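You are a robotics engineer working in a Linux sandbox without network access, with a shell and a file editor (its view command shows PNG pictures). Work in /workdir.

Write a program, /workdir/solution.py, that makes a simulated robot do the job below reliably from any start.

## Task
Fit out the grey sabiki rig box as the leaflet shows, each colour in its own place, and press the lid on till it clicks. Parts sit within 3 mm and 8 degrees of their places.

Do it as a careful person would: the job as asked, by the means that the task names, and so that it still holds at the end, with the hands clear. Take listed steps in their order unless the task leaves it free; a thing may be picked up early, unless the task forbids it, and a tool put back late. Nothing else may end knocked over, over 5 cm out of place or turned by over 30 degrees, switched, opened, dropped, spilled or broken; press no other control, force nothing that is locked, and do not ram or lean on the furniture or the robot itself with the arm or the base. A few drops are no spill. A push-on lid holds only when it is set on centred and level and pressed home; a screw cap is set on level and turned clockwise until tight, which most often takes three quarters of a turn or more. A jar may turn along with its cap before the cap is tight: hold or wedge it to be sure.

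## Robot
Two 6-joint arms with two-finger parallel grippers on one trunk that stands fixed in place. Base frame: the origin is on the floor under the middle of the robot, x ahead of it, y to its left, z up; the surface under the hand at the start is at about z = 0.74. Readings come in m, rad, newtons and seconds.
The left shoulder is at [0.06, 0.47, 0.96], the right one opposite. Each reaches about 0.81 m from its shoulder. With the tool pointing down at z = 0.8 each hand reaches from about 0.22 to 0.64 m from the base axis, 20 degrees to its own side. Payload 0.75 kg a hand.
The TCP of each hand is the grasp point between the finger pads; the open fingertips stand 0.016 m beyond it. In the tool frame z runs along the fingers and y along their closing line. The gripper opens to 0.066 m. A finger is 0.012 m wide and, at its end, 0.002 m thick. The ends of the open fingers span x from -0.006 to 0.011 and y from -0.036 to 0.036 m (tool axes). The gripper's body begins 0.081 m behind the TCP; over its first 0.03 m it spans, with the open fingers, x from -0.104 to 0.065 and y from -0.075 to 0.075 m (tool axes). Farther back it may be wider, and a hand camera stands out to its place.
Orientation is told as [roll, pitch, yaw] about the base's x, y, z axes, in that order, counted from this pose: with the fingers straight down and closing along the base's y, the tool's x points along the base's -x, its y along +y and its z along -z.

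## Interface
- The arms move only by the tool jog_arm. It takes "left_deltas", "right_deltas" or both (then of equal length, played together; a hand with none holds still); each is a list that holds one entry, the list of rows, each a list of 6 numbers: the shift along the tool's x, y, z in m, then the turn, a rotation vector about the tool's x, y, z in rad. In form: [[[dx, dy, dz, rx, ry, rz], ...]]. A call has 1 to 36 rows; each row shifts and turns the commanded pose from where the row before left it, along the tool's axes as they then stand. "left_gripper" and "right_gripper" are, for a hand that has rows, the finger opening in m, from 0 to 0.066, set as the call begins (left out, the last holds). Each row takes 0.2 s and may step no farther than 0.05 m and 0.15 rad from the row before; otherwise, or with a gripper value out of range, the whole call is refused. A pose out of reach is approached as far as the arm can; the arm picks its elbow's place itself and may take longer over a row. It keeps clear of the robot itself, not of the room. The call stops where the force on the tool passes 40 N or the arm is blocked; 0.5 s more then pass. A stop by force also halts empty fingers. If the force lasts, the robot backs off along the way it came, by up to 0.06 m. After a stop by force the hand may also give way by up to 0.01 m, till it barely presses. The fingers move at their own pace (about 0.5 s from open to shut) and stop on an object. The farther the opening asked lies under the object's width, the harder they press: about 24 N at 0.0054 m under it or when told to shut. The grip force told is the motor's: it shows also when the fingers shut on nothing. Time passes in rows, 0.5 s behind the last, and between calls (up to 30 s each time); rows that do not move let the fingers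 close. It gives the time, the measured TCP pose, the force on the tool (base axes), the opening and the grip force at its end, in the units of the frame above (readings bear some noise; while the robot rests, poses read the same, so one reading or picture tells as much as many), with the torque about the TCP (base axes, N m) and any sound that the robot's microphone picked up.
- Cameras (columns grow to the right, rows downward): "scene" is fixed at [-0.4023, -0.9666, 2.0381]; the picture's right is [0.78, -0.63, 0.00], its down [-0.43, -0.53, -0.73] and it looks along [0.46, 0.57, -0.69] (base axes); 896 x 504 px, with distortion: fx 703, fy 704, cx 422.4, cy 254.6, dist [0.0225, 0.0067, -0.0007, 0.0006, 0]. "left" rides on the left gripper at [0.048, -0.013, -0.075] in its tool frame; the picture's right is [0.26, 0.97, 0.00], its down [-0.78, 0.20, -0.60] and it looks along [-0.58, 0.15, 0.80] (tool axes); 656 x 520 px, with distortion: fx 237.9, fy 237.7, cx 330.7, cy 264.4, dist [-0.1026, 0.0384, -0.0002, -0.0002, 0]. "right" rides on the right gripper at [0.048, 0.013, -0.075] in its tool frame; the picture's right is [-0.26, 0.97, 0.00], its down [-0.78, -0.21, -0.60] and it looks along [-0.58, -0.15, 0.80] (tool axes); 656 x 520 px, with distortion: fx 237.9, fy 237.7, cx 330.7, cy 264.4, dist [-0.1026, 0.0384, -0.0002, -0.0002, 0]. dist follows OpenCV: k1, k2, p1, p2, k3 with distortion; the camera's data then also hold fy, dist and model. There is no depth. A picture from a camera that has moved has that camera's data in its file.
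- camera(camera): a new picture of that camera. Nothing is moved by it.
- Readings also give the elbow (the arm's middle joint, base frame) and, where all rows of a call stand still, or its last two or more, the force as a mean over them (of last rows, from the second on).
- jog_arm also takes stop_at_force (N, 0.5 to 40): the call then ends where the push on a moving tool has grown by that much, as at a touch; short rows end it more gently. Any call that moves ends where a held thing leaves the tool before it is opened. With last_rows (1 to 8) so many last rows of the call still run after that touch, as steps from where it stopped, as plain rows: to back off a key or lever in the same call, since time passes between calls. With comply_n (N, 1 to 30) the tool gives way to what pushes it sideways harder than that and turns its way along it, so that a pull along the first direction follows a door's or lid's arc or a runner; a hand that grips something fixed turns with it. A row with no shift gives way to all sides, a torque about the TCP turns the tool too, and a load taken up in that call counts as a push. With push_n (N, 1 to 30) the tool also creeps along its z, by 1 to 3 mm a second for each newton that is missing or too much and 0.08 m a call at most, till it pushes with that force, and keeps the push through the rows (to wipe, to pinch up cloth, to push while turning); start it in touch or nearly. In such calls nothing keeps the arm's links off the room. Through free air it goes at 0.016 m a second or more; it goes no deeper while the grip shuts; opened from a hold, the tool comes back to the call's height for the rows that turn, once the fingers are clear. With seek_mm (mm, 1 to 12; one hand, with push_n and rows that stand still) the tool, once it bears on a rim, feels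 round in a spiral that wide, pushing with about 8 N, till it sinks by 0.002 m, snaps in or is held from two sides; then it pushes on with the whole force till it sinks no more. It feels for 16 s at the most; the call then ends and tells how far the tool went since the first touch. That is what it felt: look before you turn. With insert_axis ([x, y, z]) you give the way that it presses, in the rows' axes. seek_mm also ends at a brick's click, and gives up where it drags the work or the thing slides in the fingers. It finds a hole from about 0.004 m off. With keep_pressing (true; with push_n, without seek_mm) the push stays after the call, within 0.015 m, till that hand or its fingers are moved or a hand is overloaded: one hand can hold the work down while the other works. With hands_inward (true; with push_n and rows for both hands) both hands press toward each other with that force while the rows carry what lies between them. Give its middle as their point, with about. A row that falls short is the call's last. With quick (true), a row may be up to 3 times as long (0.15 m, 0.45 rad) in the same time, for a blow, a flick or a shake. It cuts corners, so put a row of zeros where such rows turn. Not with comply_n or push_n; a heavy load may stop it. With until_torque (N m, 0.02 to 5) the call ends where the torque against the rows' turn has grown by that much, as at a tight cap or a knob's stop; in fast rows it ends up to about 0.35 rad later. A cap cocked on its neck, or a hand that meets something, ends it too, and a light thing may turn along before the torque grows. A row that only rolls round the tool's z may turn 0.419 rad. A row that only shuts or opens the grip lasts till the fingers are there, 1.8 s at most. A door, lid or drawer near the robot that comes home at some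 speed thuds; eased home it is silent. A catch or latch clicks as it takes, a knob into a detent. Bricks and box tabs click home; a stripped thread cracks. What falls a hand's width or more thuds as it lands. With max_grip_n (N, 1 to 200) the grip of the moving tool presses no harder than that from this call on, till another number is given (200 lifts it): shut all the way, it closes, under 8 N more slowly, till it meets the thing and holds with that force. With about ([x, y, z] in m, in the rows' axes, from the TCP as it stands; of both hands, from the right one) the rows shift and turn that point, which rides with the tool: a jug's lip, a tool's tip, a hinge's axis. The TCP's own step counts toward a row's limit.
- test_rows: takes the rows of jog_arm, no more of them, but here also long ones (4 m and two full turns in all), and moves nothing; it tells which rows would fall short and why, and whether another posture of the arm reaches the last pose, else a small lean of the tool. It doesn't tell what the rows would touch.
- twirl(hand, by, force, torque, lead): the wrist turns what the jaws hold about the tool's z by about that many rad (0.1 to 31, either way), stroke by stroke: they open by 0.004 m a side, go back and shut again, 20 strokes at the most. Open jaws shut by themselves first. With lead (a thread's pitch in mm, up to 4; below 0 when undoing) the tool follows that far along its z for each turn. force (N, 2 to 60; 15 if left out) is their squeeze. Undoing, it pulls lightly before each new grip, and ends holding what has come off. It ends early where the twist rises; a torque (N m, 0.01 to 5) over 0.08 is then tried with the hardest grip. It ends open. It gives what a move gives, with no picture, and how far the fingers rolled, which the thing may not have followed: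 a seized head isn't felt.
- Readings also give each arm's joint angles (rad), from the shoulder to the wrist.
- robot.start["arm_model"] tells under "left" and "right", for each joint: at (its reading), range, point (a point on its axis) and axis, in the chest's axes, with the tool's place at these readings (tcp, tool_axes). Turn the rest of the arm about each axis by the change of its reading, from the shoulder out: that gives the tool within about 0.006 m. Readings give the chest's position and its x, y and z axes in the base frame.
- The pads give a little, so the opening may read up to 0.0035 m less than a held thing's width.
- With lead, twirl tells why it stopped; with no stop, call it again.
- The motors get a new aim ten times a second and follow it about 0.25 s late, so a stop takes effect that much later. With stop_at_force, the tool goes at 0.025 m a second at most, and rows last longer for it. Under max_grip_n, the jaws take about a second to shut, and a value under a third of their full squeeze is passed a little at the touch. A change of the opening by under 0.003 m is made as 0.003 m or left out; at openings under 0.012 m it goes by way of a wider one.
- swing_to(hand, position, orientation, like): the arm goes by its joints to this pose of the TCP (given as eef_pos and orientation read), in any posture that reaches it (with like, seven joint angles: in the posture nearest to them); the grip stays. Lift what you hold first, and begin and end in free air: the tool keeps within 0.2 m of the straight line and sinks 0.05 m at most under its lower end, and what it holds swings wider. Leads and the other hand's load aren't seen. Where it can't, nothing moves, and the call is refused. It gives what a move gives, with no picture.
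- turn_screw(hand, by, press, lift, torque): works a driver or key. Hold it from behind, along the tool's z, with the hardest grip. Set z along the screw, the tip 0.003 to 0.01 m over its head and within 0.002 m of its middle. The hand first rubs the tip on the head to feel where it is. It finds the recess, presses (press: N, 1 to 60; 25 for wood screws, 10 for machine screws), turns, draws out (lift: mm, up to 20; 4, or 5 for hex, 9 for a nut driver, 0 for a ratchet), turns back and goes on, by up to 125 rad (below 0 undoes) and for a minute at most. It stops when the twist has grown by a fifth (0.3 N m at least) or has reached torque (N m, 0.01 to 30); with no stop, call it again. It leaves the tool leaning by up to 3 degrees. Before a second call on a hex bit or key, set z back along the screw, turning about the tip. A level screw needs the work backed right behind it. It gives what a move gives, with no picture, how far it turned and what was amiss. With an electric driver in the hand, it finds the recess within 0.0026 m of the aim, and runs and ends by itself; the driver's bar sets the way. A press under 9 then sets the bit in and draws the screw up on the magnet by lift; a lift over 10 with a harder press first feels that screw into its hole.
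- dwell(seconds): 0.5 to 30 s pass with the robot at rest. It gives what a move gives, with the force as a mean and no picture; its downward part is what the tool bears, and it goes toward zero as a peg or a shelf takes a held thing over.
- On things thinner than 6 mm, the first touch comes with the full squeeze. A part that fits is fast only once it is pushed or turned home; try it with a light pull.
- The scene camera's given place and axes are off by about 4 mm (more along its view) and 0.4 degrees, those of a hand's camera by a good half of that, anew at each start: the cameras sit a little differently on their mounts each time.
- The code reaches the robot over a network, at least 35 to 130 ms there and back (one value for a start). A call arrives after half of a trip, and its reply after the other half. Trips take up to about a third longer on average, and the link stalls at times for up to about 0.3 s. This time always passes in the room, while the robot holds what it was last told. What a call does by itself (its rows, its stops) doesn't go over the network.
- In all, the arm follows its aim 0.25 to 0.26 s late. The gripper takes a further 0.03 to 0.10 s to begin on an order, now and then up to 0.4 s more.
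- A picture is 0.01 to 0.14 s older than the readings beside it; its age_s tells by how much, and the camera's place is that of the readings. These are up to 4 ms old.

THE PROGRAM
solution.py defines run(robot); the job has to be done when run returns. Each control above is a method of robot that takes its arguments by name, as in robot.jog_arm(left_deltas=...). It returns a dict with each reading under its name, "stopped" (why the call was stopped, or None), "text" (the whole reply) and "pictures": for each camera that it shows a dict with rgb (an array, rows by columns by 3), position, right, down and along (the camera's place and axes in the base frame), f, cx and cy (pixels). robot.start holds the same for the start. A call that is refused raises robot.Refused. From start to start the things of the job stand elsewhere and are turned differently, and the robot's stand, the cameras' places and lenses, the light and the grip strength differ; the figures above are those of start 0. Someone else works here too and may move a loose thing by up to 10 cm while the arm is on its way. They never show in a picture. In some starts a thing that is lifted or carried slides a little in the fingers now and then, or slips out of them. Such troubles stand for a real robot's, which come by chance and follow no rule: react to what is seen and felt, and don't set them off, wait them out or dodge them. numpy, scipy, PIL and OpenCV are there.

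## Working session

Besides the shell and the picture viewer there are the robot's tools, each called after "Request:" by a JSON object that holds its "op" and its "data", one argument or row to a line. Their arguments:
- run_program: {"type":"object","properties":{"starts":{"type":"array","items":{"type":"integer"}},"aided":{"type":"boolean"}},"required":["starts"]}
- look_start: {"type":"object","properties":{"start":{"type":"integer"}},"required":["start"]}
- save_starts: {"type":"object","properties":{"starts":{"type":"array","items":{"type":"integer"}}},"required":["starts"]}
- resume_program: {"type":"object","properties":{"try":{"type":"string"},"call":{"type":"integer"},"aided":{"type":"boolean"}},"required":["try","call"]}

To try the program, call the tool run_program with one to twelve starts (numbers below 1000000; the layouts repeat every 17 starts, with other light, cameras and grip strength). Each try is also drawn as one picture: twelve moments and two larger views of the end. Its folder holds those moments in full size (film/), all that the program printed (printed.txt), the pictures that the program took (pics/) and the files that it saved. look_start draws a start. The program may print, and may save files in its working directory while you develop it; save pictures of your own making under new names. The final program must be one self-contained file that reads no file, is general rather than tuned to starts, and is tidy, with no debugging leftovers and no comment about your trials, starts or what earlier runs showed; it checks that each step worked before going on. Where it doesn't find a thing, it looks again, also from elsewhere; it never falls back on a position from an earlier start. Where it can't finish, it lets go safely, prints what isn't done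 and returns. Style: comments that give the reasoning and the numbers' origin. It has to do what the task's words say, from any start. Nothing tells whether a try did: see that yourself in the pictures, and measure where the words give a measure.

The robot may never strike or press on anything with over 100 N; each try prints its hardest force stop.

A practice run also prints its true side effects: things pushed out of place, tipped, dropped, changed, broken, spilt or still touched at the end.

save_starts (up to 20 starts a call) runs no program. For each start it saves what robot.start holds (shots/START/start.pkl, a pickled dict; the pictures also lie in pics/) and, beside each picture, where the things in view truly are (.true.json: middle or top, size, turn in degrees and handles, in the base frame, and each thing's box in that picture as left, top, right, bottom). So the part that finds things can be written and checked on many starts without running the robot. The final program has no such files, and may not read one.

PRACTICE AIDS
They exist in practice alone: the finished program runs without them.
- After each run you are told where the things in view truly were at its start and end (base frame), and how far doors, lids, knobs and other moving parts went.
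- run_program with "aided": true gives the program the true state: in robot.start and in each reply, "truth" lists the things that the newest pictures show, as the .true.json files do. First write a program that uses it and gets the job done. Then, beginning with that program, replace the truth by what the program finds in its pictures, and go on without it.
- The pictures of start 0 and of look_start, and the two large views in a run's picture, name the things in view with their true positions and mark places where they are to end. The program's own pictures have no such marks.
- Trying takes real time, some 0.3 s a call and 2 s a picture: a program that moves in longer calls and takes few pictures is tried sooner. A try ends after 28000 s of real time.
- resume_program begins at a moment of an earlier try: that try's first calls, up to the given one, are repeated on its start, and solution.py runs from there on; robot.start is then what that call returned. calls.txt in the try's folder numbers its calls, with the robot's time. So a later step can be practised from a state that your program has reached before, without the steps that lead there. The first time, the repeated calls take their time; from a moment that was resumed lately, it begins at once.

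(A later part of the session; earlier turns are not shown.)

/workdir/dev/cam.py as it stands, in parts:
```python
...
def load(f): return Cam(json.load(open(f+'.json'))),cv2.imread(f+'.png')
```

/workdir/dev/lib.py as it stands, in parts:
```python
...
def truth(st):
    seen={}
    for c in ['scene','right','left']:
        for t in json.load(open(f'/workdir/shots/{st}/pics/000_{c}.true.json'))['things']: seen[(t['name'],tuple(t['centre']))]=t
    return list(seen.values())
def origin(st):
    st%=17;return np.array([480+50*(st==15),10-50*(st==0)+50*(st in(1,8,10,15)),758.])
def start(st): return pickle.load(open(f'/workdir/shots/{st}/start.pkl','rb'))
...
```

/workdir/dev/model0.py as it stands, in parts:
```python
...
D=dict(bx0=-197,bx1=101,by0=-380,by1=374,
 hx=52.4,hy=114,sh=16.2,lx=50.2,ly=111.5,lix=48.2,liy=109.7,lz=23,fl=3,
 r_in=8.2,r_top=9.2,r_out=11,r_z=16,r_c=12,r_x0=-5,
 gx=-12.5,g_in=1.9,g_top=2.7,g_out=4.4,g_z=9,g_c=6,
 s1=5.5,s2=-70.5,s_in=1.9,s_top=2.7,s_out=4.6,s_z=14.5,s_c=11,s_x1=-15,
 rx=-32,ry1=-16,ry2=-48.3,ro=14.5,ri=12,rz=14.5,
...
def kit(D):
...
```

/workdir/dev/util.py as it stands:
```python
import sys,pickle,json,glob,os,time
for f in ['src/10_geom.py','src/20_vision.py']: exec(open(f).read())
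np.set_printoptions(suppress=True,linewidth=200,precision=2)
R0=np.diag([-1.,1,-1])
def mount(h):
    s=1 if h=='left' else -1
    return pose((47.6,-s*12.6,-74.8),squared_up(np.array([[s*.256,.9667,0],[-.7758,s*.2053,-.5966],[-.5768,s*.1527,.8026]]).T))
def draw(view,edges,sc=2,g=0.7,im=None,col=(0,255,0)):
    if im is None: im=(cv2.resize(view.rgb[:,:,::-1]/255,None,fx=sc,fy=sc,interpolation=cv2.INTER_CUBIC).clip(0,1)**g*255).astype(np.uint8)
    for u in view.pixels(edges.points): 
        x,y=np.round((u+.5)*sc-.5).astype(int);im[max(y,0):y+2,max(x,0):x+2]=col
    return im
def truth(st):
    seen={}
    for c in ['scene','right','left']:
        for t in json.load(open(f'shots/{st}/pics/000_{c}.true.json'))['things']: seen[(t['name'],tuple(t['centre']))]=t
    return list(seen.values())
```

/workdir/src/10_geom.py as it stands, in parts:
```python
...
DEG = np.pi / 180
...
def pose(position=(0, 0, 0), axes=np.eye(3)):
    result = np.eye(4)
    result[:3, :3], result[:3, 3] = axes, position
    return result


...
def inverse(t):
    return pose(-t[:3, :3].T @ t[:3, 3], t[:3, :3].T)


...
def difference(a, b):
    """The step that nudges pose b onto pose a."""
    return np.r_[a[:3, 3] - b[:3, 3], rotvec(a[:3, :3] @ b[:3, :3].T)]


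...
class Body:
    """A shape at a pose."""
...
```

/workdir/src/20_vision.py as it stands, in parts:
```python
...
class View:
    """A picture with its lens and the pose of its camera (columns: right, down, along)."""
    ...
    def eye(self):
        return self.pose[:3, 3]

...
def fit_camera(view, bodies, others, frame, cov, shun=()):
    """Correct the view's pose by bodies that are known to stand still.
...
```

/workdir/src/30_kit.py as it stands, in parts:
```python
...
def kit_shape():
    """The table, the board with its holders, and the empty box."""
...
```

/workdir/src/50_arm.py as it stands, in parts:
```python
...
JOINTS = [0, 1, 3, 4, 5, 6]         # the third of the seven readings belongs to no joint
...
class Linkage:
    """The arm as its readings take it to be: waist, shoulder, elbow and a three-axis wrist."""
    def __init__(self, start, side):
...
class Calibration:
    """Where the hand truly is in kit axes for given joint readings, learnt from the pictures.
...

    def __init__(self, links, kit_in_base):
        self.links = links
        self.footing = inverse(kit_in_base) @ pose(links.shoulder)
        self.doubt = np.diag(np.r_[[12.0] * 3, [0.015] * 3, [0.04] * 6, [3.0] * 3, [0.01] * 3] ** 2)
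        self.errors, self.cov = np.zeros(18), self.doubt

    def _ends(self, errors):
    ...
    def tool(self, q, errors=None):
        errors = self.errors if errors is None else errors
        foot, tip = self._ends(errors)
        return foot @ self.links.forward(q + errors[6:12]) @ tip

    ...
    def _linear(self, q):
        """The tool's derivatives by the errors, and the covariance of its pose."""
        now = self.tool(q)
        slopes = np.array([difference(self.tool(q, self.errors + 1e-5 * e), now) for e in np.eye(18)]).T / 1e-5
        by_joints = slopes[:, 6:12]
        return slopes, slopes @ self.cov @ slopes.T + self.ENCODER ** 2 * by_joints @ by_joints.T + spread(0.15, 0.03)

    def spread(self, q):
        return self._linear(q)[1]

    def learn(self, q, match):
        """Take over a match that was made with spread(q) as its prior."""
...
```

```bash
cd /workdir; python3 - <<'E'
s=open('src/50_arm.py').read()
s=s.replace('''    def __init__(self, links, kit_in_base):
        self.links = links
        self.footing = inverse(kit_in_base) @ pose(links.shoulder)
        self.doubt = np.diag(np.r_[[12.0] * 3, [0.015] * 3, [0.04] * 6, [3.0] * 3, [0.01] * 3] ** 2)
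        self.errors, self.cov = np.zeros(18), self.doubt
''','''    def __init__(self, links, kit_in_base, q):
        self.links = links
        self.footing = inverse(kit_in_base) @ pose(links.shoulder)
        self.errors, self.cov = np.zeros(18), np.zeros((18, 18))
        # The hand is degrees off in its bearing but only millimetres in its place, so at a usual
        # posture the errors cancel, except for the 12 mm to which the scene camera finds the kit.
        cancel = np.eye(18)
        cancel[:3, 3:] = -self._linear(q)[0][:3, 3:]
        root = cancel * np.r_[[12.0] * 3, [0.015] * 3, [0.04] * 6, [3.0] * 3, [0.01] * 3]
        self.cov = self.doubt = root @ root.T
''')
open('src/50_arm.py','w').write(s)
E
cat > tmp/t4.py <<'E'
exec(open('dev/lib.py').read())
ns={};exec(open('dev/util.py').read(),ns);exec(open('dev/model0.py').read(),ns);ns['D'].update(json.load(open('dev/D.json')));mount=ns['mount']
K=Body(kit_shape())
for st in (13,16):
  S=start(st);R=pickle.load(open(f'tmp/reg_005_start{st}.pkl','rb'));B=list(ns['parts'](truth(st),ns['D'],st).values())
  for h in(sys.argv[1:] or ('left','right')):
    L=Linkage(S,h);C=Calibration(L,pose(origin(st)+(8,-10,6)),np.array(S[h+'_joint angles'])[JOINTS])
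    for r in R:
        if r['h']!=h: continue
        q=np.array(r['r'][h+'_joint angles'])[JOINTS];v=View(r['r']['pictures'][h]);T=C.tool(q);v.pose=T@mount(h);P=C.spread(q);t=time.time()
        m=fit_camera(v,[K],B,T,P,ns['fingers'](T,r['r'][h+'_finger_gap']*1000));d=difference(m.pose,T);e=difference(m.pose,r['tool'])
        print(st,h[0],r['i'],'%.2f %.2f'%(m.score,r['score']),m.count,T[:3,3].round(),'pred',d[:3].round(1),(d[3:]/DEG).round(1),'sd',np.sqrt(np.diag(m.cov))[:3].round(2),'vs old %.1f'%np.linalg.norm(e[:3]),'chi %.1f'%np.sqrt(d@np.linalg.solve(P,d)/6),'%.1fs'%(time.time()-t))
        if m.score>.3: C.learn(q,m)
E
python3 tmp/t4.py | awk 'NR<=60'
```

```text
13 l 33 0.62 0.38 797 [-124.  258.   92.] pred [ 8.6 -7.5  6.4] [-2.7  1.4  0.9] sd [0.12 0.13 0.09] vs old 0.1 chi 0.8 0.6s
13 l 34 0.66 0.37 824 [-90. 233.  75.] pred [-0.1  0.8  0.5] [-0.1 -0.   0.1] sd [0.07 0.08 0.08] vs old 0.3 chi 1.4 0.2s
13 l 35 0.68 0.35 893 [-88. 291.  69.] pred [-0.2 -0.7  0.7] [-0.1 -0.1  0.1] sd [0.06 0.07 0.06] vs old 0.2 chi 0.6 0.2s
13 l 36 0.71 0.39 969 [-151.  219.   86.] pred [-2.  -7.   0.4] [-0.6 -0.4 -0. ] sd [0.09 0.09 0.13] vs old 0.1 chi 1.0 0.2s
13 l 38 0.65 0.31 993 [-155.  294.   90.] pred [ 3.1 -1.9  1.4] [-0.  -0.4 -0. ] sd [0.12 0.12 0.11] vs old 0.4 chi 2.1 0.2s
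13 l 39 0.66 0.37 1310 [-13. 292. 105.] pred [0.6 1.8 0.5] [-0.1  0.1 -0. ] sd [0.09 0.1  0.08] vs old 0.3 chi 1.5 0.1s
13 l 40 0.65 0.34 1073 [ 21. 311. 106.] pred [-0.2  0.   0.2] [-0.1 -0.  -0. ] sd [0.09 0.08 0.1 ] vs old 0.2 chi 0.6 0.1s
13 l 41 0.80 0.44 1408 [ 41. 192. 106.] pred [-0.2  0.1 -0.8] [ 0.1  0.1 -0.1] sd [0.09 0.06 0.08] vs old 0.4 chi 0.7 0.1s
13 l 42 0.70 0.37 1340 [-10. 190.  95.] pred [ 0.5 -0.3 -0.1] [-0.   0.1  0.1] sd [0.08 0.06 0.06] vs old 0.3 chi 1.2 0.1s
13 l 43 0.72 0.43 1632 [ -0. 109. 104.] pred [0.4 0.2 0.3] [0.  0.1 0. ] sd [0.08 0.06 0.07] vs old 0.4 chi 1.0 0.1s
13 l 44 0.79 0.47 1794 [ 2. 20. 95.] pred [-0.3 -0.1  0.1] [-0.   0.  -0.1] sd [0.06 0.05 0.06] vs old 0.2 chi 0.5 0.1s
13 l 45 0.73 0.40 1225 [-8. 53. 69.] pred [ 0.6 -0.3 -0.2] [ 0.  -0.1 -0.1] sd [0.05 0.05 0.05] vs old 0.3 chi 1.4 0.1s
13 l 46 0.80 0.47 1608 [53. 83. 86.] pred [ 0.1  0.7 -0.4] [0.1 0.1 0.1] sd [0.07 0.05 0.07] vs old 0.3 chi 0.9 0.1s
13 l 47 0.73 0.39 1485 [23. 94. 69.] pred [-0.3  0.3  0.1] [ 0.1  0.1 -0. ] sd [0.05 0.04 0.06] vs old 0.4 chi 1.1 0.1s
13 l 48 0.75 0.46 1406 [-9. 98. 81.] pred [ 0.1 -0.2 -0. ] [-0.   0.1 -0. ] sd [0.05 0.05 0.05] vs old 0.4 chi 0.7 0.1s
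13 l 49 0.72 0.48 781 [-108.   75.   73.] pred [-0.1  0.1  0.3] [-0.1  0.   0. ] sd [0.07 0.08 0.06] vs old 0.2 chi 0.5 0.1s
13 l 50 0.72 0.49 1230 [-120.   96.   85.] pred [-0.4 -0.8  0.4] [-0.1  0.  -0. ] sd [0.07 0.08 0.07] vs old 0.4 chi 1.2 0.1s
13 l 52 0.71 0.43 1479 [-22.  75. 123.] pred [ 0.4 -0.3  0.2] [ 0.1 -0.1 -0. ] sd [0.09 0.07 0.07] vs old 0.1 chi 0.7 0.1s
13 l 53 0.76 0.47 1677 [-21.  25. 123.] pred [0.4 0.2 0.3] [-0.  -0.   0.1] sd [0.09 0.07 0.06] vs old 0.2 chi 0.6 0.1s
13 l 54 0.68 0.38 1164 [-42. 243. 117.] pred [ 0.1  0.2 -0.1] [-0.  0.  0.] sd [0.09 0.07 0.08] vs old 0.1 chi 0.4 0.1s
13 l 57 0.65 0.44 1553 [-79. 288. 188.] pred [-0.1 -0.1  0.5] [-0.1 -0.1 -0. ] sd [0.14 0.12 0.12] vs old 5.7 chi 0.7 0.1s
13 l 58 0.64 0.42 1616 [-79. 289. 188.] pred [-0.2 -0.1  0.4] [-0.  -0.  -0.1] sd [0.14 0.12 0.12] vs old 5.8 chi 0.8 0.2s
13 l 59 0.64 0.42 1655 [-79. 289. 189.] pred [-0.3  0.1  0. ] [ 0.  0. -0.] sd [0.13 0.12 0.12] vs old 5.7 chi 0.6 0.1s
13 l 60 0.65 0.43 1658 [-79. 289. 189.] pred [-0.2  0.1  0.1] [-0. -0. -0.] sd [0.13 0.11 0.12] vs old 5.4 chi 0.6 0.2s
13 l 61 0.67 0.45 1661 [-79. 289. 189.] pred [-0.2  0.1  0.2] [-0. -0. -0.] sd [0.13 0.11 0.12] vs old 5.4 chi 0.4 0.1s
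13 l 62 0.70 0.47 1654 [-79. 289. 190.] pred [-0.3  0.2 -0.4] [ 0.   0.1 -0. ] sd [0.13 0.11 0.12] vs old 5.3 chi 0.6 0.2s
13 r 0 0.73 0.46 1662 [-18. -81. 100.] pred [ 2.9 -1.6  7.1] [ 4.  -2.6 -2.8] sd [0.15 0.09 0.15] vs old 0.3 chi 0.6 0.3s
13 r 1 0.79 0.50 1825 [ 15. -73.  88.] pred [-0.1 -0.2  0. ] [0.1 0.2 0. ] sd [0.09 0.06 0.08] vs old 0.3 chi 0.6 0.2s
13 r 2 0.80 0.50 1954 [ 43. -61.  91.] pred [-0.2 -0.1 -0.8] [ 0.   0.1 -0. ] sd [0.08 0.05 0.06] vs old 0.3 chi 0.6 0.1s
13 r 3 0.77 0.44 1638 [ 11. -11.  90.] pred [-0.6  0.2 -0. ] [0.  0.1 0. ] sd [0.07 0.06 0.05] vs old 0.4 chi 0.6 0.1s
13 r 4 0.68 0.43 1326 [-17. -33.  81.] pred [ 1.4 -0.   0.6] [0.  0.1 0. ] sd [0.08 0.08 0.08] vs old 0.4 chi 0.7 0.2s
13 r 5 0.76 0.47 1597 [-24.  -2.  90.] pred [-1.1  0.4 -0.2] [0.1 0.1 0.1] sd [0.06 0.05 0.05] vs old 0.3 chi 0.8 0.1s
13 r 6 0.77 0.45 1575 [ 16. -32.  91.] pred [ 0.4 -0.3 -0.9] [0. 0. 0.] sd [0.07 0.05 0.06] vs old 0.4 chi 1.1 0.1s
13 r 7 0.72 0.41 1501 [ -3. -91.  91.] pred [-0.5  0.3  1.2] [ 0.1 -0.   0. ] sd [0.08 0.06 0.08] vs old 0.1 chi 1.3 0.1s
13 r 8 0.77 0.50 2016 [ -7. -52.  97.] pred [ 1.  -0.2  0.1] [-0.   0.1 -0.1] sd [0.07 0.06 0.05] vs old 0.3 chi 1.2 0.1s
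13 r 9 0.74 0.48 1791 [ -7. -99.  73.] pred [-1.1 -0.8 -0.2] [-0.   0.1  0.1] sd [0.05 0.04 0.05] vs old 0.3 chi 1.1 0.1s
13 r 10 0.75 0.52 1842 [-40. -61.  92.] pred [-0.5  0.3  0.1] [0.1 0.1 0. ] sd [0.05 0.05 0.05] vs old 0.3 chi 0.8 0.1s
13 r 12 0.76 0.50 1525 [-29. -52. 131.] pred [1.2 0.9 0.1] [ 0.1 -0.   0. ] sd [0.11 0.09 0.1 ] vs old 0.2 chi 1.3 0.1s
13 r 13 0.78 0.48 1557 [-28. -11. 122.] pred [ 0.7  0.2 -0.1] [ 0.  -0.1  0. ] sd [0.09 0.07 0.07] vs old 0.4 chi 1.1 0.1s
13 r 14 0.77 0.50 1670 [-66. -50. 110.] pred [-0.3 -1.   0.3] [ 0. -0.  0.] sd [0.07 0.07 0.09] vs old 0.4 chi 1.4 0.1s
13 r 15 0.75 0.53 1375 [-108.  -58.  117.] pred [-0.  -0.6  0.1] [-0.  -0.1  0.1] sd [0.09 0.08 0.1 ] vs old 0.3 chi 0.9 0.1s
13 r 16 0.74 0.48 1159 [-145.  -45.   82.] pred [-0.9 -0.5 -0.8] [-0.1  0.1  0. ] sd [0.08 0.07 0.09] vs old 0.2 chi 1.3 0.1s
13 r 17 0.74 0.52 1072 [-129.  -29.   77.] pred [ 0.7 -0.4  0.2] [-0. -0. -0.] sd [0.07 0.07 0.09] vs old 0.4 chi 0.9 0.1s
13 r 18 0.76 0.45 743 [-115. -160.   88.] pred [-0.3 -0.6  0.2] [ 0.  -0.  -0.1] sd [0.08 0.09 0.08] vs old 0.2 chi 1.3 0.1s
13 r 19 0.84 0.45 404 [-125. -250.   91.] pred [-0.3  0.1  0.2] [ 0.1 -0.   0. ] sd [0.1  0.14 0.09] vs old 0.3 chi 0.6 0.1s
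13 r 20 0.85 0.46 1306 [  -5. -244.  115.] pred [-0.2  0.4 -0. ] [ 0.   0.  -0.1] sd [0.13 0.1  0.1 ] vs old 0.5 chi 1.1 0.1s
13 r 21 0.81 0.55 642 [  36. -204.  126.] pred [0.3 0.1 0.2] [-0.  -0.1 -0.1] sd [0.11 0.14 0.07] vs old 0.6 chi 0.8 0.1s
13 r 22 0.84 0.59 350 [  16. -273.  115.] pred [-0.3  0.6  0.5] [ 0.  -0.1  0.1] sd [0.14 0.15 0.11] vs old 0.4 chi 1.0 0.0s
13 r 23 0.84 0.56 896 [  75. -205.  105.] pred [0.5 0.7 0.9] [ 0.1 -0.1 -0.1] sd [0.08 0.1  0.08] vs old 0.6 chi 1.4 0.1s
13 r 24 0.84 0.56 395 [  76. -307.   91.] pred [0.3 0.8 0.6] [ 0.1 -0.1  0.1] sd [0.1  0.13 0.14] vs old 0.7 chi 1.2 0.1s
13 r 26 0.75 0.49 1521 [ -82. -303.  190.] pred [-0.4  0.7 -0.8] [-0.   0.   0.1] sd [0.15 0.14 0.13] vs old 2.3 chi 1.4 0.1s
13 r 27 0.75 0.49 1566 [ -82. -303.  189.] pred [-0.1  0.5 -0.1] [ 0. -0.  0.] sd [0.15 0.14 0.13] vs old 2.2 chi 0.7 0.1s
13 r 28 0.75 0.50 1592 [ -83. -303.  190.] pred [-0.5  0.1 -0.7] [-0.   0.1  0. ] sd [0.14 0.13 0.13] vs old 1.9 chi 1.0 0.1s
13 r 29 0.75 0.50 1594 [ -83. -303.  189.] pred [0.1 0.3 0.2] [ 0.  -0.1  0. ] sd [0.14 0.13 0.12] vs old 2.1 chi 0.5 0.1s
13 r 30 0.75 0.50 1614 [ -83. -303.  190.] pred [-0.2  0.1 -0.5] [-0.  0.  0.] sd [0.14 0.13 0.12] vs old 2.0 chi 0.7 0.1s
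13 r 31 0.75 0.51 1595 [ -83. -303.  190.] pred [-0.2  0.1 -0.3] [-0.  0.  0.] sd [0.13 0.13 0.13] vs old 2.5 chi 0.4 0.1s
16 l 33 0.61 0.37 759 [-127.  259.   92.] pred [ 6.3 -9.2  4.6] [ 0.  -1.3 -1.2] sd [0.12 0.14 0.1 ] vs old 0.2 chi 0.4 0.2s
16 l 34 0.65 0.33 667 [-93. 231.  73.] pred [-0.5 -0.2  0. ] [0.  0.1 0. ] sd [0.08 0.08 0.08] vs old 0.1 chi 0.5 0.1s
16 l 35 0.58 0.31 825 [-91. 290.  65.] pred [-1.2  0.4  0.6] [ 0.1 -0.   0.1] sd [0.07 0.08 0.07] vs old 0.2 chi 1.1 0.2s
16 l 36 0.69 0.38 980 [-154.  213.   84.] pred [ 4.8 -2.2  0.6] [-0.5  0.1  0.1] sd [0.09 0.09 0.12] vs old 0.2 chi 0.8 0.2s
```

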